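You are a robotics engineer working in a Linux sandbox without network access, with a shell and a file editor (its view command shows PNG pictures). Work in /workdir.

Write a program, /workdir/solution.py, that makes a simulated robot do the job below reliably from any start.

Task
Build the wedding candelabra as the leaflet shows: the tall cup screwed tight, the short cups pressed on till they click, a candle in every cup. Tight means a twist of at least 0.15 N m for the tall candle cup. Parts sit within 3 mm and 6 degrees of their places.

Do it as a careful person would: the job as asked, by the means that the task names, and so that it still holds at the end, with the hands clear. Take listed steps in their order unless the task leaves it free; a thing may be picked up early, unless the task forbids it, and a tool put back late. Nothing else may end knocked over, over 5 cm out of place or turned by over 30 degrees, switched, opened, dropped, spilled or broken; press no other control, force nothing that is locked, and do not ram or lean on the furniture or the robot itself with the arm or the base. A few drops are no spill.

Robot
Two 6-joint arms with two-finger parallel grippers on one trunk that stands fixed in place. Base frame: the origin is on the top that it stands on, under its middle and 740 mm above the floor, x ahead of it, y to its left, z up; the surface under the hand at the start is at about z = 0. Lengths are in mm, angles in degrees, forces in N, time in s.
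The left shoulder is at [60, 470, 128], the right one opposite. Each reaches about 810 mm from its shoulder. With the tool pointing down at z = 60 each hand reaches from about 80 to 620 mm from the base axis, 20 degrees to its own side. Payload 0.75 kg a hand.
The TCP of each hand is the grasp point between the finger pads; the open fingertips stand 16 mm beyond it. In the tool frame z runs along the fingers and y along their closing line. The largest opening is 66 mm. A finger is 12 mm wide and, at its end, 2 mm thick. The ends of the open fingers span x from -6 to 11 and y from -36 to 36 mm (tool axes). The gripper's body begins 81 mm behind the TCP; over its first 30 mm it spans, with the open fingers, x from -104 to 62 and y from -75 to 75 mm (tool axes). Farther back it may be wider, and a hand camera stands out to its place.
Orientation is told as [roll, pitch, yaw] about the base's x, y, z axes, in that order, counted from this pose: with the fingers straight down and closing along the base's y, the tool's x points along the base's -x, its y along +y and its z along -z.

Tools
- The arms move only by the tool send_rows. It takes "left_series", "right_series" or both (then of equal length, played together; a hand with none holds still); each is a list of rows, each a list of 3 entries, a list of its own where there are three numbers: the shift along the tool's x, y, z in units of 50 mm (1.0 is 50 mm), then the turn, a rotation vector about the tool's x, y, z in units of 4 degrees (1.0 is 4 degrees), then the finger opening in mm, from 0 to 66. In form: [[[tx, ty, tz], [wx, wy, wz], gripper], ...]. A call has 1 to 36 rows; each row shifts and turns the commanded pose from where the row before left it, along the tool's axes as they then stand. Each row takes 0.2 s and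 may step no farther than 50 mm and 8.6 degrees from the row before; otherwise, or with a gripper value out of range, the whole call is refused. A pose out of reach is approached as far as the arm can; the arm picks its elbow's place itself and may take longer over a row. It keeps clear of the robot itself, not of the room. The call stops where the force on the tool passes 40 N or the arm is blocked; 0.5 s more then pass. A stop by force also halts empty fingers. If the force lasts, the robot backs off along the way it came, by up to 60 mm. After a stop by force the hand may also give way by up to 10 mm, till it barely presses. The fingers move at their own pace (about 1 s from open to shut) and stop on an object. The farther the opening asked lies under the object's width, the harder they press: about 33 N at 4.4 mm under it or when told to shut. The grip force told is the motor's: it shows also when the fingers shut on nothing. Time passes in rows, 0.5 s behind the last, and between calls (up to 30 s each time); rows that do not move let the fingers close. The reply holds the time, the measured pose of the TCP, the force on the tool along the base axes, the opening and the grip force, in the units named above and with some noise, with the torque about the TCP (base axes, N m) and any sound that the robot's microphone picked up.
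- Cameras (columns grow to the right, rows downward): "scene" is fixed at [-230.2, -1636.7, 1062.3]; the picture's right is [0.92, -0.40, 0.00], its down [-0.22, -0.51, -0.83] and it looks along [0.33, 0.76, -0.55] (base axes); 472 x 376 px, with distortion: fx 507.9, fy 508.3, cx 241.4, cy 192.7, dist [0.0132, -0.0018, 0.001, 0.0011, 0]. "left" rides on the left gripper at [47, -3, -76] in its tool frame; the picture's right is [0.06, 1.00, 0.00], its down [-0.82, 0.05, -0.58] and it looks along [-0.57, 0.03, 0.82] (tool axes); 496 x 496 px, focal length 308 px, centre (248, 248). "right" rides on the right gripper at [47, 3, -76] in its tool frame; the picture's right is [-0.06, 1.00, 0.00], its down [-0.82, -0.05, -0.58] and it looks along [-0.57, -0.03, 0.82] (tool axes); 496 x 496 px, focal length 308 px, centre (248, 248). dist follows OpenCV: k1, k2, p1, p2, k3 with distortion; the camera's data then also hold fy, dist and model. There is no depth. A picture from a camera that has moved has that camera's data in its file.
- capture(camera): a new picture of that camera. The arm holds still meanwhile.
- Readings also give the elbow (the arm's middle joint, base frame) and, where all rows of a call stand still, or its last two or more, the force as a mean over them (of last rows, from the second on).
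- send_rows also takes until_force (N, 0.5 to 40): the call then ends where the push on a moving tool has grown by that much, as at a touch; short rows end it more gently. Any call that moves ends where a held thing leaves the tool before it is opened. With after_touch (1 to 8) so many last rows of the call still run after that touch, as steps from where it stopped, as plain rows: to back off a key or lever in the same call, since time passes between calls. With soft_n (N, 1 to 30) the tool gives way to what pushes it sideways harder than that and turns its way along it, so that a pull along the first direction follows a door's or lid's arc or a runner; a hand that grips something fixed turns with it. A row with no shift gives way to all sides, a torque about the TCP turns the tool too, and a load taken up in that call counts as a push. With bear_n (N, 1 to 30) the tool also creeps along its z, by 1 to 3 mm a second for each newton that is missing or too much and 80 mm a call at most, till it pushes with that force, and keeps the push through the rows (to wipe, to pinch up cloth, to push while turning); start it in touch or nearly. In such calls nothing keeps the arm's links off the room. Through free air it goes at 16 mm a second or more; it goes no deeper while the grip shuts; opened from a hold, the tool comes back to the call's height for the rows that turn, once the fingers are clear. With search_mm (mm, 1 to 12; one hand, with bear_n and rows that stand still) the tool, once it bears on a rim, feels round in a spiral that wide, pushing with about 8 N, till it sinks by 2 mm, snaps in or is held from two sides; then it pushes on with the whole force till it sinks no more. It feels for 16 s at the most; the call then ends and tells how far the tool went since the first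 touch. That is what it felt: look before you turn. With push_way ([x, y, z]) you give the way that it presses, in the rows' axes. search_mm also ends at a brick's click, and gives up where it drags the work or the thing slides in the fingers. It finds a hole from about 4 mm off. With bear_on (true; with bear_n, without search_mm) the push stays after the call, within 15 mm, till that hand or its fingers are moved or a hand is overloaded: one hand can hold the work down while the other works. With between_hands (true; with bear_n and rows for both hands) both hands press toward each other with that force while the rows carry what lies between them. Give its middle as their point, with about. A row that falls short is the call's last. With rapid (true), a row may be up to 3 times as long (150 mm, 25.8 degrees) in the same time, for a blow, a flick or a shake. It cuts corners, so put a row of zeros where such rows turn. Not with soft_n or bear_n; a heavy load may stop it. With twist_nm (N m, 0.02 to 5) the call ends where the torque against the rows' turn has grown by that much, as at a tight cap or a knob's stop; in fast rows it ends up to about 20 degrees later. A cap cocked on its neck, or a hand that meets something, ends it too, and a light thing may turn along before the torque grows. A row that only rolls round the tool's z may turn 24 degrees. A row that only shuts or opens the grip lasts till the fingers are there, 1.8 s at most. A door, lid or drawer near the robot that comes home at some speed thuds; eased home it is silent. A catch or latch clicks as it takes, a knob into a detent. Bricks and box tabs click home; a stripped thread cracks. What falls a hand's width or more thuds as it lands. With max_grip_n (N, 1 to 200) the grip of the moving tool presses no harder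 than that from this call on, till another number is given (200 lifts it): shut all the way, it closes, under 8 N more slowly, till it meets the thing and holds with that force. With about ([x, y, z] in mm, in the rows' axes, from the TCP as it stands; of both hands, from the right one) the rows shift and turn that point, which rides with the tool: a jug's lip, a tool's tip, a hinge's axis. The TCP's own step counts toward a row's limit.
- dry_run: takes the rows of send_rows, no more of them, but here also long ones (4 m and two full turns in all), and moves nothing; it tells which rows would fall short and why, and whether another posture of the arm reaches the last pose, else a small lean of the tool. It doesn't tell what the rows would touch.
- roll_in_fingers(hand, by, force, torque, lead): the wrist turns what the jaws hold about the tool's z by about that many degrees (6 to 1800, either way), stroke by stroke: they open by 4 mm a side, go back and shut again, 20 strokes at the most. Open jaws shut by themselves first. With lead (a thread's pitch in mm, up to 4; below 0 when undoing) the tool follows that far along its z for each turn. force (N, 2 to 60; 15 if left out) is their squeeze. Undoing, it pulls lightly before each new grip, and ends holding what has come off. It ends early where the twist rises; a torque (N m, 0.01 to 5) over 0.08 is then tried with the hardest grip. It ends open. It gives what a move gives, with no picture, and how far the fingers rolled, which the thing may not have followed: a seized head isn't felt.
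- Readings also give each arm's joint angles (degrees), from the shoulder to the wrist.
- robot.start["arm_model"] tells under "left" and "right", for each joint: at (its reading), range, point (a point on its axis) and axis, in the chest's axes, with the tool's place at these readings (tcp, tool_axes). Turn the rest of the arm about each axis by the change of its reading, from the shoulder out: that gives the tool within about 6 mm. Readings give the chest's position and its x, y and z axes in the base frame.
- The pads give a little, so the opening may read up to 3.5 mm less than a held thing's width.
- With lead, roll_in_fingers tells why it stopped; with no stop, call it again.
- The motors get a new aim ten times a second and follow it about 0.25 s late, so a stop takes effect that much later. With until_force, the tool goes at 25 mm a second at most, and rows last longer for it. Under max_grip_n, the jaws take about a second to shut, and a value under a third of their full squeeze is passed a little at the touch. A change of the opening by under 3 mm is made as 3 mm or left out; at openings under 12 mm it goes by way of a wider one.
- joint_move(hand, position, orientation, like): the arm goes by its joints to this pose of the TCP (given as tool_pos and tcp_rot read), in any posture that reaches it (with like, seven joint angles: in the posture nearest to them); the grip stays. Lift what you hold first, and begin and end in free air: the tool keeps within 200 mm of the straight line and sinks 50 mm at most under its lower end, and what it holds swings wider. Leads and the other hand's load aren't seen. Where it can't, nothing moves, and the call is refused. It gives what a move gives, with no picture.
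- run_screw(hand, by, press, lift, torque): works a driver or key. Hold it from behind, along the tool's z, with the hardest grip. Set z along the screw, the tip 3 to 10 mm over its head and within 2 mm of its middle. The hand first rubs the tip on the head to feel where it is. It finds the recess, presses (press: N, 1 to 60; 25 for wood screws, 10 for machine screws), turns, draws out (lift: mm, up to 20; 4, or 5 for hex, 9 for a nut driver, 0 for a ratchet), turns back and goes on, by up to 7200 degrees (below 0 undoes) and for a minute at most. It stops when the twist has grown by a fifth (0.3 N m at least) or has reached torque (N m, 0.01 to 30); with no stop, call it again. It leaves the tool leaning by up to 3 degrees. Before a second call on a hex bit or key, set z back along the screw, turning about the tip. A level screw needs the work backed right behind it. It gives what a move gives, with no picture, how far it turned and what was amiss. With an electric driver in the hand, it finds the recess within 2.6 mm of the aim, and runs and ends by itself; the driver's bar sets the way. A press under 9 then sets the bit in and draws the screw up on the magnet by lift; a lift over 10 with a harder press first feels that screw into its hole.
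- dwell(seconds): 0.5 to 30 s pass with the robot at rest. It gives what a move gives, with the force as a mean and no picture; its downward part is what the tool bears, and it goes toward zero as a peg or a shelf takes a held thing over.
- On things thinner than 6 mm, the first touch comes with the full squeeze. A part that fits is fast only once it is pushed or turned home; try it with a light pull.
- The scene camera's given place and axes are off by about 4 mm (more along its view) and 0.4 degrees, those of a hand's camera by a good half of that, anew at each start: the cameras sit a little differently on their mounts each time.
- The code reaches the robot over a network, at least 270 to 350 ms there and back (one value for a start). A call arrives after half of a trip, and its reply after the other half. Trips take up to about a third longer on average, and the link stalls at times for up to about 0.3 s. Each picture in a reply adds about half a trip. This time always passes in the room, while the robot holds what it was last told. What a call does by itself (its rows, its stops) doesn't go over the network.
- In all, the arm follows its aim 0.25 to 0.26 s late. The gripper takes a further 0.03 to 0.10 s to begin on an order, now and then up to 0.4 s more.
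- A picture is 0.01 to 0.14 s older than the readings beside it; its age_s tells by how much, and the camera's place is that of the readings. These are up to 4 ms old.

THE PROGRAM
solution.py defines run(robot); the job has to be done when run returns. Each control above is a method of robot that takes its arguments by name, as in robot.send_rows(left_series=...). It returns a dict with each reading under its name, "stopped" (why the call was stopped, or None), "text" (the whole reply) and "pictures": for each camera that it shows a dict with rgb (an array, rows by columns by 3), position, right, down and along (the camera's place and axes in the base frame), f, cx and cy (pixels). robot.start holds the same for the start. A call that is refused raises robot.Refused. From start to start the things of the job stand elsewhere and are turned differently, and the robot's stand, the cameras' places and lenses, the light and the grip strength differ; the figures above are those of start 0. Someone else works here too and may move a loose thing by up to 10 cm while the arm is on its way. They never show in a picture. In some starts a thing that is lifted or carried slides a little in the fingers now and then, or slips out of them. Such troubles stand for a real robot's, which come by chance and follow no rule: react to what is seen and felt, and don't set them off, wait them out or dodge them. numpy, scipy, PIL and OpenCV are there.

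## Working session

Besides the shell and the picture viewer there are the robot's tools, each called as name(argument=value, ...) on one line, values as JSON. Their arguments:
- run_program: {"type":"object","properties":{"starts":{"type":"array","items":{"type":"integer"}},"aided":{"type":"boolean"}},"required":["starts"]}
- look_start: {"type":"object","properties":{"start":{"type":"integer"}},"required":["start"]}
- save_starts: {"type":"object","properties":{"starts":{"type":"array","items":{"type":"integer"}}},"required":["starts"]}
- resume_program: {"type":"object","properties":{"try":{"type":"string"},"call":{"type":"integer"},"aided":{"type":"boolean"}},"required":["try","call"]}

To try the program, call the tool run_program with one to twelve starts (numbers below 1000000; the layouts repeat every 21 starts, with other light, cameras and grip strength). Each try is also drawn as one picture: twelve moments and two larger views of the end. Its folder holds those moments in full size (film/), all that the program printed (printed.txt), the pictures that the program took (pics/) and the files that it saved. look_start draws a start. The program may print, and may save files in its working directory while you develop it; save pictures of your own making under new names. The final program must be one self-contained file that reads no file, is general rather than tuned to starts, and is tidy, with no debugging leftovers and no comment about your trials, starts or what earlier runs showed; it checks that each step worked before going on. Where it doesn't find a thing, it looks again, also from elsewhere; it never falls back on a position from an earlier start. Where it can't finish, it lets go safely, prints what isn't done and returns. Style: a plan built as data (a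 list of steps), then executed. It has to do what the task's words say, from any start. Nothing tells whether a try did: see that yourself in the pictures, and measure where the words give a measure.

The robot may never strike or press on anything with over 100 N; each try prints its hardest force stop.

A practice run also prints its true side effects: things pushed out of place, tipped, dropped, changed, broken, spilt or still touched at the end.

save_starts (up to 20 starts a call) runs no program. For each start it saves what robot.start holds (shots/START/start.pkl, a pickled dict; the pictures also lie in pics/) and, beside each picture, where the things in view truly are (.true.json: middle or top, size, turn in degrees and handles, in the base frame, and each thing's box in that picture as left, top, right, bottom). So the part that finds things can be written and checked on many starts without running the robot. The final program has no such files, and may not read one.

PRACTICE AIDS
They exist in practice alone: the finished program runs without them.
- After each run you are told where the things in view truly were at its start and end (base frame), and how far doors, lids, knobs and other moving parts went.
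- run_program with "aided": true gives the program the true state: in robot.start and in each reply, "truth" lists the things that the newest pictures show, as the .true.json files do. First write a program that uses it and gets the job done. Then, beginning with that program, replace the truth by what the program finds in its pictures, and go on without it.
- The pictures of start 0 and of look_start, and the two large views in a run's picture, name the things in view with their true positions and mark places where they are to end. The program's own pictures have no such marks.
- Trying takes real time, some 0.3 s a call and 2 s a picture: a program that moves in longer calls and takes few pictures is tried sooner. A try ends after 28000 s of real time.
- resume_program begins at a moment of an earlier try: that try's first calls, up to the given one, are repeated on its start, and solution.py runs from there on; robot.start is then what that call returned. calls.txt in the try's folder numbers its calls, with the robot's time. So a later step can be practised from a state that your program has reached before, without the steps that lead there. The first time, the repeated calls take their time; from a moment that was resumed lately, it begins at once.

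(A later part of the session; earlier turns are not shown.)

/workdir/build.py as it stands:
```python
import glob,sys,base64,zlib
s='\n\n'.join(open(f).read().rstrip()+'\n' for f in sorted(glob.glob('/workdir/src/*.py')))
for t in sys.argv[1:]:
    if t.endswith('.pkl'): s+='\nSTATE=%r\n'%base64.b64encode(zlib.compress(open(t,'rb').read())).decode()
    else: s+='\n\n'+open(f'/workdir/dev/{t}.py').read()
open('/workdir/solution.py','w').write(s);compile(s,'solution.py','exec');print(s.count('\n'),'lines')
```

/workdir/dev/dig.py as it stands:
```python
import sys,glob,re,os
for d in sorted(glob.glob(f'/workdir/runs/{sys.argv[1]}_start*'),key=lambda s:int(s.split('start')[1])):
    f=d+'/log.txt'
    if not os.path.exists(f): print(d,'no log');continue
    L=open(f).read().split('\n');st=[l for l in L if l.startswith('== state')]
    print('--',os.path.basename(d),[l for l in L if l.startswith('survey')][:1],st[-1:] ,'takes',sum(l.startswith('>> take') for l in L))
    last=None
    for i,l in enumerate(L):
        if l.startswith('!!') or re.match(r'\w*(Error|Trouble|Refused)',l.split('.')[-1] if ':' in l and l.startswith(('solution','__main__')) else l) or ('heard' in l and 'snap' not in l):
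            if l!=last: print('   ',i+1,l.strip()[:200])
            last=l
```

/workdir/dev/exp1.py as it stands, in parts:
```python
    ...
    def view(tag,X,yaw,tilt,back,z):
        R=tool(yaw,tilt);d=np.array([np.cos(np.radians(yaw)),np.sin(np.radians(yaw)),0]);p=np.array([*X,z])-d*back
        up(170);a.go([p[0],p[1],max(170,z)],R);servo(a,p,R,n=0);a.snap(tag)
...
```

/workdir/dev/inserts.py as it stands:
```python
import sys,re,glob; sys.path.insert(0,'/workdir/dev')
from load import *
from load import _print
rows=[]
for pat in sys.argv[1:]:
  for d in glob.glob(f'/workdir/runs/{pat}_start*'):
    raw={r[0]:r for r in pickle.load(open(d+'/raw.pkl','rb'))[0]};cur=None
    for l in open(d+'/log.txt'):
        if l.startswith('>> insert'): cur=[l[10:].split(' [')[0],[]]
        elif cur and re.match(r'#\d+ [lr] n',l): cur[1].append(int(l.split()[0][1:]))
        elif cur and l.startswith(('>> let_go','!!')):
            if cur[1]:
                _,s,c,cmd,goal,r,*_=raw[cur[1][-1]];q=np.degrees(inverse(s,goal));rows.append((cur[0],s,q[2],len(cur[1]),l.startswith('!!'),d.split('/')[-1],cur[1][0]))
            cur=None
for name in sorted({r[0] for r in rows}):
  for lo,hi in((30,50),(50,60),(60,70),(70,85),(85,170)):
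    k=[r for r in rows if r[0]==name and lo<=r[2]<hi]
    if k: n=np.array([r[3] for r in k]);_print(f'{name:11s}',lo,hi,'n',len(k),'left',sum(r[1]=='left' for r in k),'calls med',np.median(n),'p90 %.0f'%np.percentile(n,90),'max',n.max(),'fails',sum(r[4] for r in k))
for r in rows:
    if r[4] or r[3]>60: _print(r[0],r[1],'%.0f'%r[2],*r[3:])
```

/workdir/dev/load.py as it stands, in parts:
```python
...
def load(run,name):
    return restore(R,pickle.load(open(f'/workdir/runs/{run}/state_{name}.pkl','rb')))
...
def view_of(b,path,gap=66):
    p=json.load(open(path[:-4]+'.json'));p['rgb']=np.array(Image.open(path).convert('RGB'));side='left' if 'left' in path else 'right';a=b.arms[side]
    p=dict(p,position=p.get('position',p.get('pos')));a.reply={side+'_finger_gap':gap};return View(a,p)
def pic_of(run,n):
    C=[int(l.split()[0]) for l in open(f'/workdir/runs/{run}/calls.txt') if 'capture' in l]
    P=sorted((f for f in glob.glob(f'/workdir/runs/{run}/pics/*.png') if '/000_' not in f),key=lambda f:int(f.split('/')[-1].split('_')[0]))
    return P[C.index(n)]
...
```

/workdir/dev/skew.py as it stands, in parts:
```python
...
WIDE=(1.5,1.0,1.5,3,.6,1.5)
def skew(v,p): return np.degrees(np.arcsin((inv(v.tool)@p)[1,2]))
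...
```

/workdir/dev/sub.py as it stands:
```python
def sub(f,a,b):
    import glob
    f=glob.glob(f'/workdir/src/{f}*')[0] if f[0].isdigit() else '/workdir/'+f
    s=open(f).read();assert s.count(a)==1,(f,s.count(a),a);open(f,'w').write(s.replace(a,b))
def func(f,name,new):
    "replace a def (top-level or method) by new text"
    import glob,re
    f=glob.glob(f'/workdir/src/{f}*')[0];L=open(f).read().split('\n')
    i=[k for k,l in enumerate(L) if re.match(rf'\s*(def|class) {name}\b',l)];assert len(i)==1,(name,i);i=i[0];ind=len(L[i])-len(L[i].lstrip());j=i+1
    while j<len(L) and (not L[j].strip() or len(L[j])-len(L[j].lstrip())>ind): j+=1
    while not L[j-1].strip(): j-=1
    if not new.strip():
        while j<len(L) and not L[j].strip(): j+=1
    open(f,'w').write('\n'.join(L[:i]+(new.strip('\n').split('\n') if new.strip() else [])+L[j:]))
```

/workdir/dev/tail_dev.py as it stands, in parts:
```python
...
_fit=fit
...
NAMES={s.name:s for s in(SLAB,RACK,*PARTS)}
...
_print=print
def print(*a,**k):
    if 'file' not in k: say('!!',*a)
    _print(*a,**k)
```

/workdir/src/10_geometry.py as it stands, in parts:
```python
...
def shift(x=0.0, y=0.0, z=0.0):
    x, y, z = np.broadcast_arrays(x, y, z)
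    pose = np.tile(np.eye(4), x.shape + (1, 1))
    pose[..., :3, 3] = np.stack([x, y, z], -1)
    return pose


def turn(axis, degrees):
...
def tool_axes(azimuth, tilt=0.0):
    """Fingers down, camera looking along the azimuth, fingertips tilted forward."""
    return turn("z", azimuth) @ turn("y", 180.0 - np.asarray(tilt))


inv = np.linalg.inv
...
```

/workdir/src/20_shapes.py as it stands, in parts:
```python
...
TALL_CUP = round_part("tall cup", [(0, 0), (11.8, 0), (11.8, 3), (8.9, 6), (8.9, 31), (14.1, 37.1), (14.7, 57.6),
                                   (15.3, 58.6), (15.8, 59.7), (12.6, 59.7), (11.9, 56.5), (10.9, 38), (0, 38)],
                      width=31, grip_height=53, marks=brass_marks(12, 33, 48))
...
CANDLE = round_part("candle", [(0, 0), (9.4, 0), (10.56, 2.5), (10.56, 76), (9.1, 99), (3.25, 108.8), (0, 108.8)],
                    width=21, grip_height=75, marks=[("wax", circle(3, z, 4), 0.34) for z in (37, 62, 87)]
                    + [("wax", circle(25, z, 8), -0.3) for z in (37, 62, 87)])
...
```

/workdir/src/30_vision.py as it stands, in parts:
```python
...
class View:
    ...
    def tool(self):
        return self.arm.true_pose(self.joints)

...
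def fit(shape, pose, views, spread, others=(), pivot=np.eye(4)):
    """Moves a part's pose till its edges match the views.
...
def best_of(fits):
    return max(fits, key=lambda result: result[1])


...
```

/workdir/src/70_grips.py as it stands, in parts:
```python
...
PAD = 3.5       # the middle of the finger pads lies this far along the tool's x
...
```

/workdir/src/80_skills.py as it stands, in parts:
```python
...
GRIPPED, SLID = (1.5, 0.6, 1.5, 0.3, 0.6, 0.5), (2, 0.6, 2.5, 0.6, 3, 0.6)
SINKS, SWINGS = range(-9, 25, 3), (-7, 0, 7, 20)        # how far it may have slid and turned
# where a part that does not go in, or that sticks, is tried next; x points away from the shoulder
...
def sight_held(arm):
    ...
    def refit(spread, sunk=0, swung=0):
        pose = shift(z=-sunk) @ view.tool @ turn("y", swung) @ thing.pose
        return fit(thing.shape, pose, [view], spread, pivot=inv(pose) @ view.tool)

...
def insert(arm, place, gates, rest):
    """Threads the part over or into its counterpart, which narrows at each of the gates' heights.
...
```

```bash
cd /workdir && grep -m3 -E '^>> take candle|held candle' runs/040_start95/log.txt; cat > dev/skew2.py <<'E'
import sys;sys.path.insert(0,'/workdir/dev')
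from skew import *
from load import _print,_fit
def firsts(d):
    run=d.split('/')[-1];b=load(run,'survey');raw=pickle.load(open(d+'/raw.pkl','rb'))[0];cur=None
    for l in open(d+'/log.txt'):
        m=re.match(r'>> take (candle|short cup|tall cup|column) (\w+) \[(.*?)\] \[(.*?)\]',l)
        if m: cur=(NAMES[m[1]],float(m[4].split()[4]),float(m[3].split()[2]))
        elif l.startswith('>> take'): cur=None
        m=re.match(r'#(\d+) held',l)
        if m and cur:
            n=int(m[1]);r=[x for x in raw if x[0]<n][-1];yield run,n,cur,view_of(b,pic_of(run,n),r[5]['finger_gap']);cur=None
def one(d):
    out=[]
    for run,n,(sh,tilt,z),v in firsts(d):
        g=shift(z=sh.grip_height)@tool_axes(0,tilt)@shift(-PAD*(sh is not TALL_CUP));pose=v.tool@inv(g)
        p,q=best_of(_fit(sh,shift(z=dz)@pose,[v],GRIPPED,(),g) for dz in(-3,0,3));p2,q2=_fit(sh,p,[v],WIDE,(),inv(p)@v.tool)
        out.append((run,n,sh.name+('' if z<3 else ' rack'),skew(v,pose),skew(v,p),skew(v,p2),q,q2,(inv(v.tool)@p2)[:3,3]-(inv(v.tool)@p)[:3,3]))
    return out
if __name__=='__main__':
    with Pool(2) as P: R=sum(P.map(one,sorted(glob.glob('/workdir/runs/03[457]_start*')+glob.glob('/workdir/runs/040_start*'))),[])
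    for name in sorted({r[2] for r in R}):
        k=[r for r in R if r[2]==name];A=np.array([r[3:8] for r in k]);D=np.array([r[8] for r in k])
        _print(name,len(k),'|skew| narrow/wide p50',np.percentile(abs(A[:,1:3]),50,0),'p95',np.percentile(abs(A[:,1:3]),95,0),'dq',np.percentile(A[:,4]-A[:,3],[50,95,100]),'foot dy',np.percentile(abs(D[:,1]),[50,95,100]))
    for r in R:
        if abs(r[8][1])>1.5 or r[7]-r[6]>.1 or abs(r[5])>3: _print(r[0][2:3]+r[0][9:],r[1],r[2],'skew %.1f %.1f q %.2f %.2f'%r[4:8],r[8])
E
time python3 dev/skew2.py | cut -c1-200 | head -50
```

```text
>> take candle right [459.7  -9.1   8.0] [ 49.1 613.1  84.8   0.9  30.0  -0.0] -> [ 79.4 351.0  76.8   0.6  30.0  -0.0] cost 0.0
#353 held candle moved [-1.1 -0.4 -0.2 -0.3 -0.9  0.4]  q 0.95 0.95 0.95
>> take candle right [ 124.0 -128.0    0.0] [ 79.4 351.0  76.8   0.6  30.0  -0.0] -> [ 37.5 549.2 209.4  -0.3  30.0  -0.0] cost 0.0
candle 49 |skew| narrow/wide p50 [ 0.68  0.74] p95 [ 1.24  1.41] dq [ 0.00  0.08  0.21] foot dy [ 0.06  0.17  0.74]
candle rack 179 |skew| narrow/wide p50 [ 0.60  0.67] p95 [ 1.32  1.59] dq [ 0.00  0.11  0.28] foot dy [ 0.04  0.23  0.66]
column 40 |skew| narrow/wide p50 [ 0.09  0.13] p95 [ 0.27  0.35] dq [-0.00  0.01  0.02] foot dy [ 0.03  0.08  0.13]
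column rack 2 |skew| narrow/wide p50 [ 0.12  2.57] p95 [ 0.19  2.71] dq [ 0.03  0.03  0.03] foot dy [ 0.99  1.46  1.51]
short cup 223 |skew| narrow/wide p50 [ 0.09  0.19] p95 [ 0.31  0.73] dq [ 0.00  0.02  0.34] foot dy [ 0.04  0.15  0.57]
short cup rack 1 |skew| narrow/wide p50 [ 0.01  0.14] p95 [ 0.01  0.14] dq [-0.01 -0.01 -0.01] foot dy [ 0.08  0.08  0.08]
tall cup 43 |skew| narrow/wide p50 [ 0.16  0.26] p95 [ 0.45  0.72] dq [-0.01  0.02  0.03] foot dy [ 0.04  0.18  0.22]
tall cup rack 1 |skew| narrow/wide p50 [ 0.00  0.79] p95 [ 0.00  0.79] dq [-0.05 -0.05 -0.05] foot dy [ 0.80  0.80  0.80]
438 324 candle skew -0.4 -0.6 q 0.61 0.82 [-2.39  0.08 -2.57]
444 268 column rack skew -0.0 2.7 q 0.15 0.19 [-0.41 -1.51  2.51]
446 913 candle rack skew -0.6 -0.9 q 0.67 0.87 [ 0.15  0.18  4.13]
446 1009 candle rack skew -1.1 -1.5 q 0.55 0.66 [ 0.10  0.33 -0.05]
550 1067 candle rack skew -1.7 -1.9 q 0.88 1.00 [-0.11  0.09 -0.61]
552 1258 candle rack skew -0.8 -2.0 q 0.56 0.85 [-0.69  0.66  2.37]
559 788 short cup skew -0.0 -0.0 q 0.42 0.77 [ 1.11  0.10 -4.39]
761 1041 candle rack skew -0.6 -1.5 q 0.60 0.77 [ 0.02  0.52  0.62]
763 860 candle rack skew -0.7 -1.4 q 0.77 0.91 [ 0.11  0.39 -1.64]
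767 910 candle skew -0.6 -1.7 q 0.57 0.73 [ 0.23  0.74 -0.31]
767 1007 candle rack skew 0.5 1.1 q 0.65 0.80 [ 0.22 -0.38 -1.36]
768 984 candle rack skew -0.9 -1.1 q 0.88 0.99 [ 0.05  0.12 -0.71]
771 980 candle rack skew 1.2 1.7 q 0.68 0.93 [-2.14 -0.19 -2.88]
771 1030 candle rack skew 1.0 1.9 q 0.62 0.73 [ 0.98 -0.59  1.04]
772 928 candle rack skew -1.2 -1.9 q 0.79 0.93 [ 0.01  0.28  0.08]
real	0m33.934s
user	0m57.955s
sys	0m3.811s
```

```bash
cd /workdir && cat > dev/skew3.py <<'E'
import sys;sys.path.insert(0,'/workdir/dev')
from skew2 import *
from load import _print,_fit
OPT={'now':(GRIPPED,SLID),'slid':(GRIPPED,(2,.8,2.5,2.5,3,1)),'both':((1.5,.6,1.5,1.2,.6,.5),(2,.8,2.5,2.5,3,1))}
def sight(v,sh,held,G,S):
    def refit(spread, sunk=0, swung=0):
        pose = shift(z=-sunk) @ v.tool @ turn("y", swung) @ held
        return _fit(sh, pose, [v], spread, pivot=inv(pose) @ v.tool)
    pose, quality = refit(G);kind='g'
    slid = best_of(refit(G, sunk) for sunk in SINKS)
    turned = best_of(refit(S, sunk, swung) for sunk, swung in product((0, 5, 10, 15), SWINGS))
    for (other, rival), margin,k in ((slid, 0.1,'s'), (turned, 0.15,'t')):
        if rival > quality + margin: pose, quality,kind = other, rival,k
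    return inv(v.tool)@pose,quality,kind
def one(d):
    out=[]
    for i,(run,n,(sh,tilt,z),v) in enumerate(firsts(d)):
        if sh is not CANDLE and i%3: continue
        g=shift(z=sh.grip_height)@tool_axes(0,tilt)@shift(-PAD*(sh is not TALL_CUP))
        out.append((run,n,sh.name,{k:sight(v,sh,inv(g),*o) for k,o in OPT.items()}))
    return out
if __name__=='__main__':
    b=load('040_start95','survey');g=shift(z=CANDLE.grip_height)@tool_axes(0,30)@shift(-PAD)
    for seq in(('1648','1652','1654','1656','1916'),('2262','2264','2266','2268','2521')):
      for k,o in OPT.items():
        held=inv(g);s=k
        for n in seq:
            held,q,kind=sight(view_of(b,f'/workdir/runs/039_start95/pics/{n}_right.png',21),CANDLE,held,*o);s+=' | %s %.1f y%.1f q%.2f'%(kind,np.degrees(np.arcsin(held[1,2])),held[1,3],q)
        _print(s)
    with Pool(2) as P: R=sum(P.map(one,sorted(glob.glob('/workdir/runs/03[7]_start*')+glob.glob('/workdir/runs/040_start*'))),[])
    for name in sorted({r[2] for r in R}):
      for k in OPT:
        K=[r[3] for r in R if r[2]==name];D=np.array([abs(x[k][0][:3,3]-x['now'][0][:3,3]) for x in K])
        _print(name,k,len(K),'q p5/50',np.percentile([x[k][1] for x in K],[5,50]),'kinds',dict(collections.Counter(x[k][2] for x in K)),'d p90',np.percentile(D,90,0),'max',D.max(0))
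E
time python3 dev/skew3.py | cut -c1-200
```

```text
now | t 1.3 y-1.2 q0.49 | g 1.4 y-1.2 q0.57 | g 1.5 y-1.2 q0.63 | g 1.4 y-1.1 q0.60 | g 0.5 y-1.2 q0.54
slid | t 5.1 y-6.2 q0.97 | g 5.1 y-6.1 q0.93 | g 5.1 y-6.1 q0.95 | g 5.0 y-6.1 q0.99 | t -1.2 y1.3 q0.96
both | g 5.0 y-6.1 q0.88 | g 5.1 y-6.1 q0.94 | g 5.1 y-6.1 q0.97 | g 5.0 y-6.1 q0.99 | t -1.3 y1.3 q0.97
now | t 2.4 y-4.0 q0.57 | t 3.7 y-4.2 q1.00 | g 3.7 y-4.1 q0.98 | g 3.6 y-4.1 q0.98 | t 0.5 y0.5 q0.71
slid | t 3.9 y-4.4 q0.92 | g 3.8 y-4.2 q1.00 | g 3.7 y-4.1 q0.98 | g 3.6 y-4.1 q0.97 | t -1.2 y1.3 q0.99
both | s 3.8 y-4.4 q0.92 | g 3.8 y-4.2 q1.00 | g 3.7 y-4.1 q0.98 | g 3.6 y-4.1 q0.97 | g -1.2 y1.3 q0.99
candle now 79 q p5/50 [ 0.82  0.93] kinds {'g': 63, 't': 8, 's': 8} d p90 [ 0.00  0.00  0.00] max [ 0.00  0.00  0.00]
candle slid 79 q p5/50 [ 0.82  0.93] kinds {'g': 63, 't': 8, 's': 8} d p90 [ 0.00  0.00  0.00] max [ 2.36  0.45  1.15]
candle both 79 q p5/50 [ 0.83  0.93] kinds {'g': 70, 's': 8, 't': 1} d p90 [ 0.06  0.11  0.14] max [ 2.30  0.47  1.16]
column now 13 q p5/50 [ 0.74  0.83] kinds {'g': 13} d p90 [ 0.00  0.00  0.00] max [ 0.00  0.00  0.00]
column slid 13 q p5/50 [ 0.74  0.83] kinds {'g': 13} d p90 [ 0.00  0.00  0.00] max [ 0.00  0.00  0.00]
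column both 13 q p5/50 [ 0.75  0.83] kinds {'g': 13} d p90 [ 0.00  0.07  0.01] max [ 0.01  0.10  0.04]
short cup now 22 q p5/50 [ 0.82  0.93] kinds {'g': 22} d p90 [ 0.00  0.00  0.00] max [ 0.00  0.00  0.00]
short cup slid 22 q p5/50 [ 0.82  0.93] kinds {'g': 22} d p90 [ 0.00  0.00  0.00] max [ 0.00  0.00  0.00]
short cup both 22 q p5/50 [ 0.84  0.93] kinds {'g': 22} d p90 [ 0.01  0.09  0.02] max [ 0.08  0.19  0.04]
tall cup now 5 q p5/50 [ 0.65  0.88] kinds {'g': 5} d p90 [ 0.00  0.00  0.00] max [ 0.00  0.00  0.00]
tall cup slid 5 q p5/50 [ 0.65  0.88] kinds {'g': 5} d p90 [ 0.00  0.00  0.00] max [ 0.00  0.00  0.00]
tall cup both 5 q p5/50 [ 0.68  0.88] kinds {'g': 5} d p90 [ 0.08  0.14  0.07] max [ 0.10  0.14  0.08]
real	1m39.680s
user	2m50.300s
sys	0m2.537s
```

```bash
cd /workdir && python3 - <<'E'
import sys; sys.path.insert(0,'/workdir/dev')
from sub import *
sub('80','''SINKS, SWINGS = range''','''ASKEW = {CANDLE: (1, 1, 1, 4, 1, 1)}                    # and so many times that, where it can lean between them
SINKS, SWINGS = range''')
sub('80','''        return fit(thing.shape, pose, [view], spread, pivot=inv(pose) @ view.tool)''','''        spread = np.multiply(spread, ASKEW.get(thing.shape, 1))
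        return fit(thing.shape, pose, [view], spread, pivot=inv(pose) @ view.tool)''')
E
sed -n 1,12p src/80_skills.py; python3 build.py tail_dev tail_all
```

```text
# ---------------------------------------------------------------- handling

# how a part may shift and turn in the fingers, in the tool's axes: as it is gripped, and when it slides
GRIPPED, SLID = (1.5, 0.6, 1.5, 0.3, 0.6, 0.5), (2, 0.6, 2.5, 0.6, 3, 0.6)
ASKEW = {CANDLE: (1, 1, 1, 4, 1, 1)}                    # and so many times that, where it can lean between them
SINKS, SWINGS = range(-9, 25, 3), (-7, 0, 7, 20)        # how far it may have slid and turned
# where a part that does not go in, or that sticks, is tried next; x points away from the shoulder
FEELS = np.vstack([MIDDLE, circle(0.9, 0, 5, 180), circle(1.8, 0, 8, 180), circle(3.4, 0, 2, 180)])
SHAKES = np.vstack([(-1.3, 0, 0), MIDDLE, circle(1.3, 0, 3, 120), circle(2.4, 0, 4, 180)])
TIGHT, STROKE = 0.22, 135


2036 lines
```

run_program(starts=[116,103,112,114,98,106,108,102], aided=true)

```text
start 116: the program ran to its end; ended at 1947 s after 1196 calls; force stops 0; side effects: none; picture: runs/042_start116/film.png
truly, at the start (base frame, mm): marble plinth middle [409.0, -133.0, 58.0], turned -92.0 degrees; rose ring middle [429.0, -298.0, 19.0], turned 94.0 degrees; candelabra column middle [224.0, -415.0, 28.0], turned 59.0 degrees; candelabra crosspiece middle [212.0, -235.0, 18.0], turned -79.0 degrees; drip dish middle [144.0, 20.0, 7.0], turned 59.0 degrees; drip dish middle [155.0, 122.0, 7.0], turned 12.0 degrees; drip dish middle [235.0, 122.0, 7.0], turned -4.0 degrees; drip dish middle [319.0, 213.0, 7.0], turned -162.0 degrees; dinner candle middle [460.0, -11.0, 63.0], turned -77.0 degrees; dinner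 candle middle [449.0, 38.0, 63.0], turned -77.0 degrees; dinner candle middle [438.0, 87.0, 63.0], turned -77.0 degrees; dinner candle middle [427.0, 135.0, 63.0], turned -77.0 degrees; dinner candle middle [417.0, 184.0, 63.0], turned -77.0 degrees; tall candle cup middle [342.0, -442.0, 30.0], turned 162.0 degrees; short candle cup middle [291.0, -84.0, 20.0], turned 34.0 degrees; short candle cup middle [88.0, -58.0, 20.0], turned 67.0 degrees
truly, at the end (base frame, mm): marble plinth middle [407.0, -140.0, 58.0], turned -95.0 degrees; rose ring middle [408.0, -140.0, 43.0], turned 84.0 degrees; candelabra crosspiece middle [407.0, -140.0, 108.0], turned -96.0 degrees; drip dish middle [491.0, -149.0, 118.0], turned 14.0 degrees; drip dish middle [415.0, -56.0, 118.0], turned 7.0 degrees; drip dish middle [399.0, -225.0, 118.0], turned -42.0 degrees; drip dish middle [322.0, -131.0, 118.0], turned 52.0 degrees; dinner candle middle [491.0, -149.0, 189.0], turned -99.0 degrees; dinner candle middle [322.0, -132.0, 189.0], turned -103.0 degrees; dinner candle middle [397.0, -225.0, 189.0], turned -140.0 degrees; dinner candle middle [407.0, -140.0, 198.0], turned -132.0 degrees; dinner candle middle [415.0, -56.0, 189.0], turned -112.0 degrees; tall candle cup middle [407.0, -140.0, 135.0], turned 155.0 degrees; short candle cup middle [415.0, -56.0, 136.0], turned 43.0 degrees; short candle cup middle [322.0, -132.0, 136.0], turned 111.0 degrees; short candle cup middle [491.0, -149.0, 136.0], turned 24.0 degrees

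start 103: the program ran to its end; ended at 1614 s after 1040 calls; force stops 0; side effects: none; picture: runs/042_start103/film.png
truly, at the start (base frame, mm): marble plinth middle [359.0, -322.0, 58.0], turned -91.0 degrees; rose ring middle [455.0, -515.0, 19.0], turned -90.0 degrees; candelabra column middle [504.0, -658.0, 28.0], turned -44.0 degrees; candelabra crosspiece middle [258.0, -537.0, 18.0], turned -52.0 degrees; drip dish middle [79.0, -126.0, 7.0], turned 137.0 degrees; drip dish middle [186.0, -178.0, 7.0], turned 112.0 degrees; drip dish middle [375.0, -182.0, 7.0], turned -84.0 degrees; drip dish middle [361.0, 0.0, 7.0], turned -80.0 degrees; dinner candle middle [463.0, -182.0, 63.0], turned -86.0 degrees; dinner candle middle [460.0, -132.0, 63.0], turned -86.0 degrees; dinner candle middle [456.0, -82.0, 63.0], turned -86.0 degrees; dinner candle middle [452.0, -32.0, 63.0], turned -86.0 degrees; dinner candle middle [449.0, 18.0, 63.0], turned -86.0 degrees; tall candle cup middle [178.0, -731.0, 30.0], turned -124.0 degrees; short candle cup middle [224.0, -266.0, 20.0], turned 27.0 degrees; short candle cup middle [462.0, -274.0, 20.0], turned -53.0 degrees
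truly, at the end (base frame, mm): marble plinth middle [360.0, -321.0, 58.0], turned -91.0 degrees; rose ring middle [361.0, -321.0, 43.0], turned -90.0 degrees; candelabra column middle [361.0, -321.0, 62.0], turned 5.0 degrees; candelabra crosspiece middle [360.0, -321.0, 108.0], turned -1.0 degrees; drip dish middle [361.0, -235.0, 118.0], turned 85.0 degrees; drip dish middle [359.0, -406.0, 118.0], turned 99.0 degrees; drip dish middle [445.0, -322.0, 118.0], turned -98.0 degrees; drip dish middle [276.0, -319.0, 118.0], turned -99.0 degrees; dinner candle middle [445.0, -321.0, 189.0], turned -130.0 degrees; dinner candle middle [361.0, -236.0, 189.0], turned -98.0 degrees; dinner candle middle [360.0, -321.0, 198.0], turned -98.0 degrees; dinner candle middle [359.0, -406.0, 189.0], turned -132.0 degrees; dinner candle middle [275.0, -319.0, 189.0], turned -94.0 degrees; tall candle cup middle [360.0, -321.0, 135.0], turned -110.0 degrees; short candle cup middle [275.0, -319.0, 136.0], turned 66.0 degrees; short candle cup middle [445.0, -322.0, 136.0], turned -54.0 degrees

start 112: the program ran to its end; ended at 1772 s after 1059 calls; force stops 0; side effects: none; picture: runs/042_start112/film.png
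truly, at the start (base frame, mm): marble plinth middle [354.0, -316.0, 58.0], turned -93.0 degrees; rose ring middle [455.0, -515.0, 19.0], turned -90.0 degrees; candelabra column middle [175.0, -707.0, 28.0], turned -132.0 degrees; candelabra crosspiece middle [278.0, -538.0, 18.0], turned -64.0 degrees; drip dish middle [255.0, -171.0, 7.0], turned -10.0 degrees; drip dish middle [258.0, -24.0, 7.0], turned 98.0 degrees; drip dish middle [102.0, -201.0, 7.0], turned -68.0 degrees; drip dish middle [41.0, -109.0, 7.0], turned 171.0 degrees; dinner candle middle [468.0, -182.0, 63.0], turned -80.0 degrees; dinner candle middle [459.0, -132.0, 63.0], turned -80.0 degrees; dinner candle middle [450.0, -83.0, 63.0], turned -80.0 degrees; dinner candle middle [441.0, -34.0, 63.0], turned -80.0 degrees; dinner candle middle [433.0, 15.0, 63.0], turned -80.0 degrees; tall candle cup middle [521.0, -651.0, 30.0], turned -31.0 degrees; short candle cup middle [154.0, -349.0, 20.0], turned -20.0 degrees; short candle cup middle [227.0, -272.0, 20.0], turned 74.0 degrees
truly, at the end (base frame, mm): marble plinth middle [351.0, -318.0, 58.0], turned -95.0 degrees; rose ring middle [353.0, -318.0, 43.0], turned -95.0 degrees; candelabra column middle [351.0, -318.0, 62.0], turned -5.0 degrees; candelabra crosspiece middle [351.0, -318.0, 108.0], turned -4.0 degrees; drip dish middle [344.0, -403.0, 118.0], turned -15.0 degrees; drip dish middle [436.0, -324.0, 118.0], turned 76.0 degrees; drip dish middle [358.0, -233.0, 118.0], turned -113.0 degrees; drip dish middle [266.0, -311.0, 118.0], turned 137.0 degrees; dinner candle middle [435.0, -324.0, 189.0], turned -125.0 degrees; dinner candle middle [358.0, -233.0, 189.0], turned -106.0 degrees; dinner candle middle [351.0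, -317.0, 198.0], turned -105.0 degrees; dinner candle middle [345.0, -402.0, 189.0], turned -124.0 degrees; dinner candle middle [266.0, -311.0, 189.0], turned -93.0 degrees; tall candle cup middle [351.0, -318.0, 135.0], turned -111.0 degrees; short candle cup middle [266.0, -311.0, 136.0], turned -44.0 degrees; short candle cup middle [358.0, -233.0, 136.0], turned 59.0 degrees

start 114: the program ran to its end; ended at 1668 s after 1035 calls; force stops 0; side effects: none; picture: runs/042_start114/film.png
truly, at the start (base frame, mm): marble plinth middle [355.0, -319.0, 58.0], turned -87.0 degrees; rose ring middle [455.0, -515.0, 19.0], turned -90.0 degrees; candelabra column middle [253.0, -725.0, 28.0], turned 42.0 degrees; candelabra crosspiece middle [252.0, -533.0, 18.0], turned -58.0 degrees; drip dish middle [63.0, -176.0, 7.0], turned 172.0 degrees; drip dish middle [146.0, 6.0, 7.0], turned 144.0 degrees; drip dish middle [169.0, -325.0, 7.0], turned 42.0 degrees; drip dish middle [543.0, -8.0, 7.0], turned 165.0 degrees; dinner candle middle [439.0, -166.0, 63.0], turned -83.0 degrees; dinner candle middle [433.0, -117.0, 63.0], turned -83.0 degrees; dinner candle middle [427.0, -67.0, 63.0], turned -83.0 degrees; dinner candle middle [421.0, -17.0, 63.0], turned -83.0 degrees; dinner candle middle [414.0, 32.0, 63.0], turned -83.0 degrees; tall candle cup middle [500.0, -634.0, 30.0], turned -113.0 degrees; short candle cup middle [465.0, -269.0, 20.0], turned -158.0 degrees; short candle cup middle [234.0, -203.0, 20.0], turned 129.0 degrees
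truly, at the end (base frame, mm): marble plinth middle [354.0, -320.0, 58.0], turned -88.0 degrees; rose ring middle [356.0, -320.0, 43.0], turned -88.0 degrees; candelabra column middle [354.0, -320.0, 62.0], turned 113.0 degrees; candelabra crosspiece middle [354.0, -320.0, 108.0], turned 2.0 degrees; drip dish middle [351.0, -235.0, 118.0], turned 119.0 degrees; drip dish middle [438.0, -318.0, 118.0], turned 105.0 degrees; drip dish middle [356.0, -406.0, 118.0], turned 42.0 degrees; drip dish middle [269.0, -322.0, 118.0], turned 160.0 degrees; dinner candle middle [439.0, -317.0, 189.0], turned -132.0 degrees; dinner candle middle [351.0, -236.0, 189.0], turned -92.0 degrees; dinner candle middle [354.0, -320.0, 198.0], turned -99.0 degrees; dinner candle middle [356.0, -405.0, 189.0], turned -114.0 degrees; dinner candle middle [269.0, -323.0, 189.0], turned -92.0 degrees; tall candle cup middle [354.0, -320.0, 135.0], turned -93.0 degrees; short candle cup middle [438.0, -318.0, 136.0], turned -165.0 degrees; short candle cup middle [356.0, -405.0, 136.0], turned 83.0 degrees

start 98: the program ran to its end; ended at 2015 s after 1206 calls; force stops 0; side effects: none; picture: runs/042_start98/film.png
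truly, at the start (base frame, mm): marble plinth middle [369.0, -125.0, 58.0], turned -90.0 degrees; rose ring middle [455.0, -315.0, 19.0], turned -90.0 degrees; candelabra column middle [289.0, -522.0, 28.0], turned 82.0 degrees; candelabra crosspiece middle [265.0, -317.0, 18.0], turned -41.0 degrees; drip dish middle [133.0, -41.0, 7.0], turned -80.0 degrees; drip dish middle [87.0, 76.0, 7.0], turned 157.0 degrees; drip dish middle [297.0, 83.0, 7.0], turned -155.0 degrees; drip dish middle [225.0, 196.0, 7.0], turned 140.0 degrees; dinner candle middle [421.0, -11.0, 63.0], turned -97.0 degrees; dinner candle middle [427.0, 39.0, 63.0], turned -97.0 degrees; dinner candle middle [433.0, 88.0, 63.0], turned -97.0 degrees; dinner candle middle [438.0, 138.0, 63.0], turned -97.0 degrees; dinner candle middle [444.0, 188.0, 63.0], turned -97.0 degrees; tall candle cup middle [347.0, -508.0, 30.0], turned -59.0 degrees; short candle cup middle [239.0, -36.0, 20.0], turned -162.0 degrees; short candle cup middle [246.0, -139.0, 20.0], turned -155.0 degrees
truly, at the end (base frame, mm): marble plinth middle [370.0, -126.0, 58.0], turned -91.0 degrees; rose ring middle [371.0, -125.0, 43.0], turned -91.0 degrees; candelabra column middle [371.0, -126.0, 62.0], turned 176.0 degrees; candelabra crosspiece middle [370.0, -125.0, 108.0], turned 0.0 degrees; drip dish middle [456.0, -126.0, 118.0], turned -122.0 degrees; drip dish middle [370.0, -210.0, 118.0], turned 40.0 degrees; drip dish middle [371.0, -40.0, 118.0], turned -167.0 degrees; drip dish middle [286.0, -124.0, 118.0], turned 129.0 degrees; dinner candle middle [456.0, -126.0, 189.0], turned -111.0 degrees; dinner candle middle [286.0, -124.0, 189.0], turned -116.0 degrees; dinner candle middle [370.0, -210.0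, 189.0], turned -148.0 degrees; dinner candle middle [370.0, -125.0, 198.0], turned -139.0 degrees; dinner candle middle [371.0, -40.0, 189.0], turned -128.0 degrees; tall candle cup middle [370.0, -126.0, 135.0], turned -13.0 degrees; short candle cup middle [285.0, -124.0, 136.0], turned 166.0 degrees; short candle cup middle [371.0, -40.0, 136.0], turned -166.0 degrees

start 106: the program ran to its end; ended at 2144 s after 1319 calls; force stops 0; side effects: none; picture: runs/042_start106/film.png
truly, at the start (base frame, mm): marble plinth middle [368.0, -121.0, 58.0], turned -86.0 degrees; rose ring middle [455.0, -315.0, 19.0], turned -90.0 degrees; candelabra column middle [280.0, -503.0, 28.0], turned 173.0 degrees; candelabra crosspiece middle [264.0, -326.0, 18.0], turned -52.0 degrees; drip dish middle [227.0, 62.0, 7.0], turned -94.0 degrees; drip dish middle [108.0, 58.0, 7.0], turned -57.0 degrees; drip dish middle [579.0, 132.0, 7.0], turned -54.0 degrees; drip dish middle [270.0, 145.0, 7.0], turned 107.0 degrees; dinner candle middle [408.0, 5.0, 63.0], turned -97.0 degrees; dinner candle middle [414.0, 55.0, 63.0], turned -97.0 degrees; dinner candle middle [420.0, 104.0, 63.0], turned -97.0 degrees; dinner candle middle [426.0, 154.0, 63.0], turned -97.0 degrees; dinner candle middle [432.0, 204.0, 63.0], turned -97.0 degrees; tall candle cup middle [488.0, -128.0, 30.0], turned 10.0 degrees; short candle cup middle [327.0, 0.0, 20.0], turned -76.0 degrees; short candle cup middle [260.0, -94.0, 20.0], turned 63.0 degrees
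truly, at the end (base frame, mm): marble plinth middle [369.0, -120.0, 58.0], turned -87.0 degrees; rose ring middle [370.0, -119.0, 43.0], turned -87.0 degrees; candelabra column middle [370.0, -120.0, 62.0], turned -77.0 degrees; candelabra crosspiece middle [369.0, -120.0, 108.0], turned 3.0 degrees; drip dish middle [454.0, -115.0, 118.0], turned -122.0 degrees; drip dish middle [284.0, -125.0, 118.0], turned 0.0 degrees; drip dish middle [374.0, -204.0, 118.0], turned 91.0 degrees; dinner candle middle [284.0, -125.0, 189.0], turned -48.0 degrees; dinner candle middle [373.0, -205.0, 189.0], turned -146.0 degrees; dinner candle middle [365.0, -35.0, 189.0], turned -113.0 degrees; dinner candle middle [369.0, -121.0, 198.0], turned -177.0 degrees; tall candle cup middle [369.0, -120.0, 135.0], turned -15.0 degrees; short candle cup middle [374.0, -205.0, 136.0], turned 139.0 degrees; short candle cup middle [284.0, -125.0, 136.0], turned 141.0 degrees; table posy middle [315.0, 390.0, 62.0], turned -90.0 degrees; delivery caddy middle [345.0, 630.0, 87.0], turned -90.0 degrees
column: the right arm stopped short: stopped in row 11 (right hand): the held thing left the tool; the commanded pose is now the measured one

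start 108: the program ran to its end; ended at 1772 s after 1138 calls; force stops 0; side effects: none; picture: runs/042_start108/film.png
truly, at the start (base frame, mm): marble plinth middle [339.0, -169.0, 58.0], turned -85.0 degrees; rose ring middle [455.0, -365.0, 19.0], turned -90.0 degrees; candelabra column middle [441.0, -568.0, 28.0], turned 160.0 degrees; candelabra crosspiece middle [256.0, -387.0, 18.0], turned -32.0 degrees; drip dish middle [112.0, -135.0, 7.0], turned 36.0 degrees; drip dish middle [216.0, 73.0, 7.0], turned -164.0 degrees; drip dish middle [281.0, -37.0, 7.0], turned -80.0 degrees; drip dish middle [548.0, 100.0, 7.0], turned -76.0 degrees; dinner candle middle [421.0, -38.0, 63.0], turned -74.0 degrees; dinner candle middle [407.0, 10.0, 63.0], turned -74.0 degrees; dinner candle middle [393.0, 58.0, 63.0], turned -74.0 degrees; dinner candle middle [379.0, 106.0, 63.0], turned -74.0 degrees; dinner candle middle [365.0, 154.0, 63.0], turned -74.0 degrees; tall candle cup middle [180.0, -574.0, 30.0], turned 151.0 degrees; short candle cup middle [91.0, -210.0, 20.0], turned -56.0 degrees; short candle cup middle [486.0, -206.0, 20.0], turned -70.0 degrees
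truly, at the end (base frame, mm): marble plinth middle [340.0, -168.0, 58.0], turned -86.0 degrees; rose ring middle [342.0, -168.0, 43.0], turned -87.0 degrees; candelabra column middle [340.0, -167.0, 62.0], turned -114.0 degrees; candelabra crosspiece middle [340.0, -169.0, 108.0], turned 3.0 degrees; drip dish middle [425.0, -164.0, 118.0], turned -1.0 degrees; drip dish middle [336.0, -83.0, 118.0], turned 166.0 degrees; drip dish middle [346.0, -254.0, 118.0], turned -38.0 degrees; drip dish middle [255.0, -174.0, 118.0], turned -153.0 degrees; dinner candle middle [425.0, -164.0, 189.0], turned -141.0 degrees; dinner candle middle [335.0, -83.0, 189.0], turned -111.0 degrees; dinner candle middle [340.0, -169.0, 198.0], turned -60.0 degrees; dinner candle middle [345.0, -253.0, 189.0], turned -88.0 degrees; dinner candle middle [256.0, -174.0, 189.0], turned -78.0 degrees; tall candle cup middle [340.0, -168.0, 135.0], turned -152.0 degrees; short candle cup middle [425.0, -164.0, 136.0], turned -102.0 degrees; short candle cup middle [345.0, -254.0, 136.0], turned -117.0 degrees

start 102: the program ran to its end; ended at 2023 s after 1196 calls; force stops 0; side effects: none; picture: runs/042_start102/film.png
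truly, at the start (base frame, mm): marble plinth middle [325.0, -140.0, 58.0], turned -98.0 degrees; rose ring middle [345.0, -340.0, 19.0], turned -88.0 degrees; candelabra column middle [444.0, -490.0, 28.0], turned -156.0 degrees; candelabra crosspiece middle [105.0, -251.0, 18.0], turned -102.0 degrees; drip dish middle [222.0, 92.0, 7.0], turned 7.0 degrees; drip dish middle [33.0, 155.0, 7.0], turned 44.0 degrees; drip dish middle [484.0, 158.0, 7.0], turned -80.0 degrees; drip dish middle [193.0, 189.0, 7.0], turned 95.0 degrees; dinner candle middle [361.0, 1.0, 63.0], turned -97.0 degrees; dinner candle middle [367.0, 50.0, 63.0], turned -97.0 degrees; dinner candle middle [373.0, 100.0, 63.0], turned -97.0 degrees; dinner candle middle [379.0, 150.0, 63.0], turned -97.0 degrees; dinner candle middle [385.0, 199.0, 63.0], turned -97.0 degrees; tall candle cup middle [433.0, -119.0, 30.0], turned -155.0 degrees; short candle cup middle [102.0, -77.0, 20.0], turned 41.0 degrees; short candle cup middle [261.0, -13.0, 20.0], turned 179.0 degrees
truly, at the end (base frame, mm): marble plinth middle [325.0, -141.0, 58.0], turned -98.0 degrees; rose ring middle [325.0, -141.0, 43.0], turned -99.0 degrees; candelabra column middle [325.0, -140.0, 62.0], turned -141.0 degrees; candelabra crosspiece middle [325.0, -141.0, 108.0], turned -98.0 degrees; drip dish middle [409.0, -152.0, 118.0], turned -21.0 degrees; drip dish middle [337.0, -56.0, 118.0], turned -34.0 degrees; drip dish middle [241.0, -129.0, 118.0], turned -48.0 degrees; drip dish middle [313.0, -224.0, 118.0], turned 53.0 degrees; dinner candle middle [241.0, -129.0, 189.0], turned -99.0 degrees; dinner candle middle [314.0, -225.0, 189.0], turned -147.0 degrees; dinner candle middle [336.0, -57.0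, 189.0], turned -105.0 degrees; dinner candle middle [409.0, -153.0, 189.0], turned -135.0 degrees; dinner candle middle [325.0, -141.0, 198.0], turned -176.0 degrees; tall candle cup middle [325.0, -141.0, 135.0], turned -167.0 degrees; short candle cup middle [409.0, -152.0, 136.0], turned 4.0 degrees; short candle cup middle [240.0, -129.0, 136.0], turned -139.0 degrees
right drip dish: the drip dish is not where it was
```

```bash
cd /workdir && python3 dev/dig.py 042 | cut -c1-170; python3 dev/inserts.py 042 | awk '/start/ || /fails [1-9]/' | cut -c1-150; python3 - <<'E'
import cv2
im=cv2.imread('/workdir/runs/042_start106/film.png');print(im.shape);cv2.imwrite('/workdir/view/strip.png',im[400:])
E
grep -E '^#[0-9]+ look' runs/042_start106/log.txt | tail -22 | grep -oE "\('ner candle', \[[^]]*\]|\('drip dish', \[[^]]*\]" | sort | uniq -c | awk '$NF+0>100'
```

```text
-- 042_start98 ['survey [1, 1, 1, 1, 4, 4, 5] cpu 49 clock 188.7'] ['== state 16 at call 1204'] takes 23
-- 042_start102 ['survey [1, 1, 1, 1, 4, 4, 5] cpu 49 clock 190.2'] ['== state 16 at call 1194'] takes 22
    494 !! right drip dish: the drip dish is not where it was
-- 042_start103 ['survey [1, 1, 1, 1, 4, 4, 5] cpu 47 clock 154.2'] ['== state 16 at call 1039'] takes 19
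-- 042_start106 ['survey [1, 1, 1, 1, 4, 4, 5] cpu 50 clock 185.8'] ['== state 16 at call 1317'] takes 25
    104 !! column: the right arm stopped short: stopped in row 11 (right hand): the held thing left the tool; the commanded pose is now the measured one
-- 042_start108 ['survey [1, 1, 1, 1, 4, 4, 5] cpu 50 clock 182.2'] ['== state 16 at call 1137'] takes 20
-- 042_start112 ['survey [1, 1, 1, 1, 4, 4, 5] cpu 47 clock 172.3'] ['== state 16 at call 1058'] takes 20
-- 042_start114 ['survey [1, 1, 1, 1, 4, 4, 5] cpu 44 clock 160.2'] ['== state 16 at call 1034'] takes 20
-- 042_start116 ['survey [1, 1, 1, 1, 4, 4, 5] cpu 47 clock 183.2'] ['== state 16 at call 1194'] takes 23
(1000, 1280, 3)
      4 ('drip dish', [284.0, -125.0, 118.0]
      1 ('drip dish', [284.0, -126.0, 118.0]
      1 ('drip dish', [364.0, -35.0, 118.0]
      6 ('drip dish', [365.0, -34.0, 118.0]
      4 ('drip dish', [365.0, -35.0, 118.0]
      3 ('drip dish', [374.0, -204.0, 118.0]
      1 ('drip dish', [454.0, -115.0, 118.0]
      1 ('ner candle', [284.0, -125.0, 189.0]
      4 ('ner candle', [365.0, -35.0, 189.0]
      2 ('ner candle', [369.0, -121.0, 198.0]
      1 ('ner candle', [374.0, -205.0, 189.0]
      1 ('ner candle', [454.0, -115.0, 189.0]
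```

View /workdir/view/strip.png

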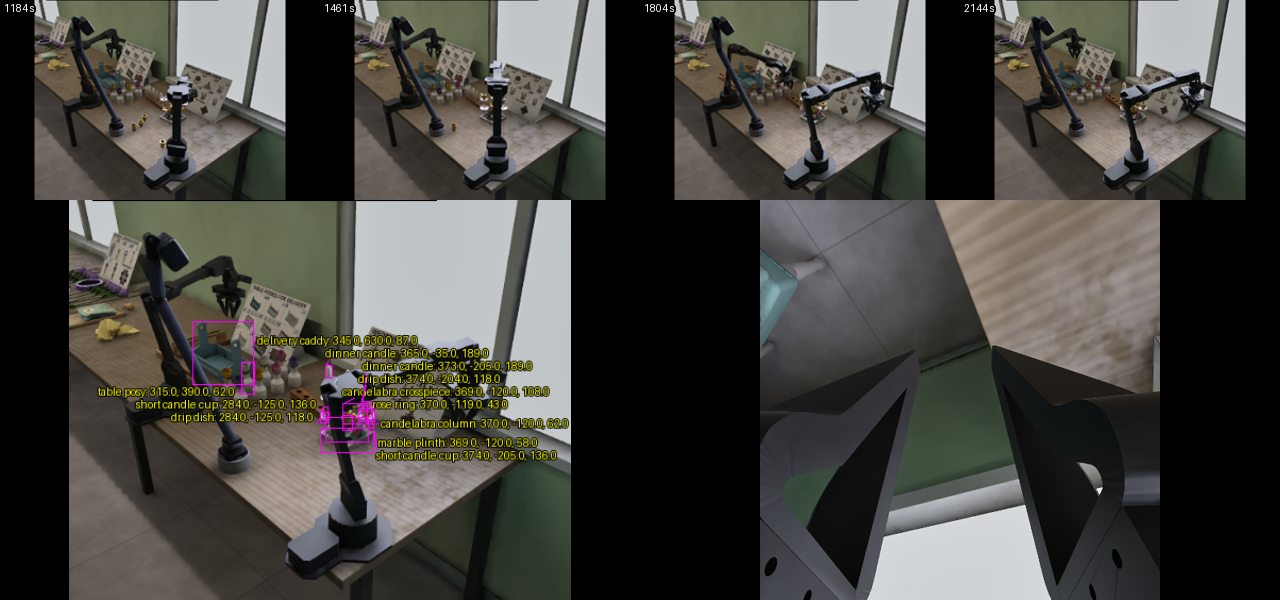

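```bash
cd /workdir && python3 build.py && cp solution.py bak/solution_043.py && rm -rf bak/src_043 && cp -r src bak/src_043 && diff bak/solution_038.py solution.py | grep -c '^[<>]'; awk 'length>120' solution.py | wc -l; python3 -m pyflakes solution.py 2>&1 | head -3; grep -nE "truth|pickle|open\(|DEV" solution.py | head
```

```text
1917 lines
51
0
python3.13: No module named pyflakes
```

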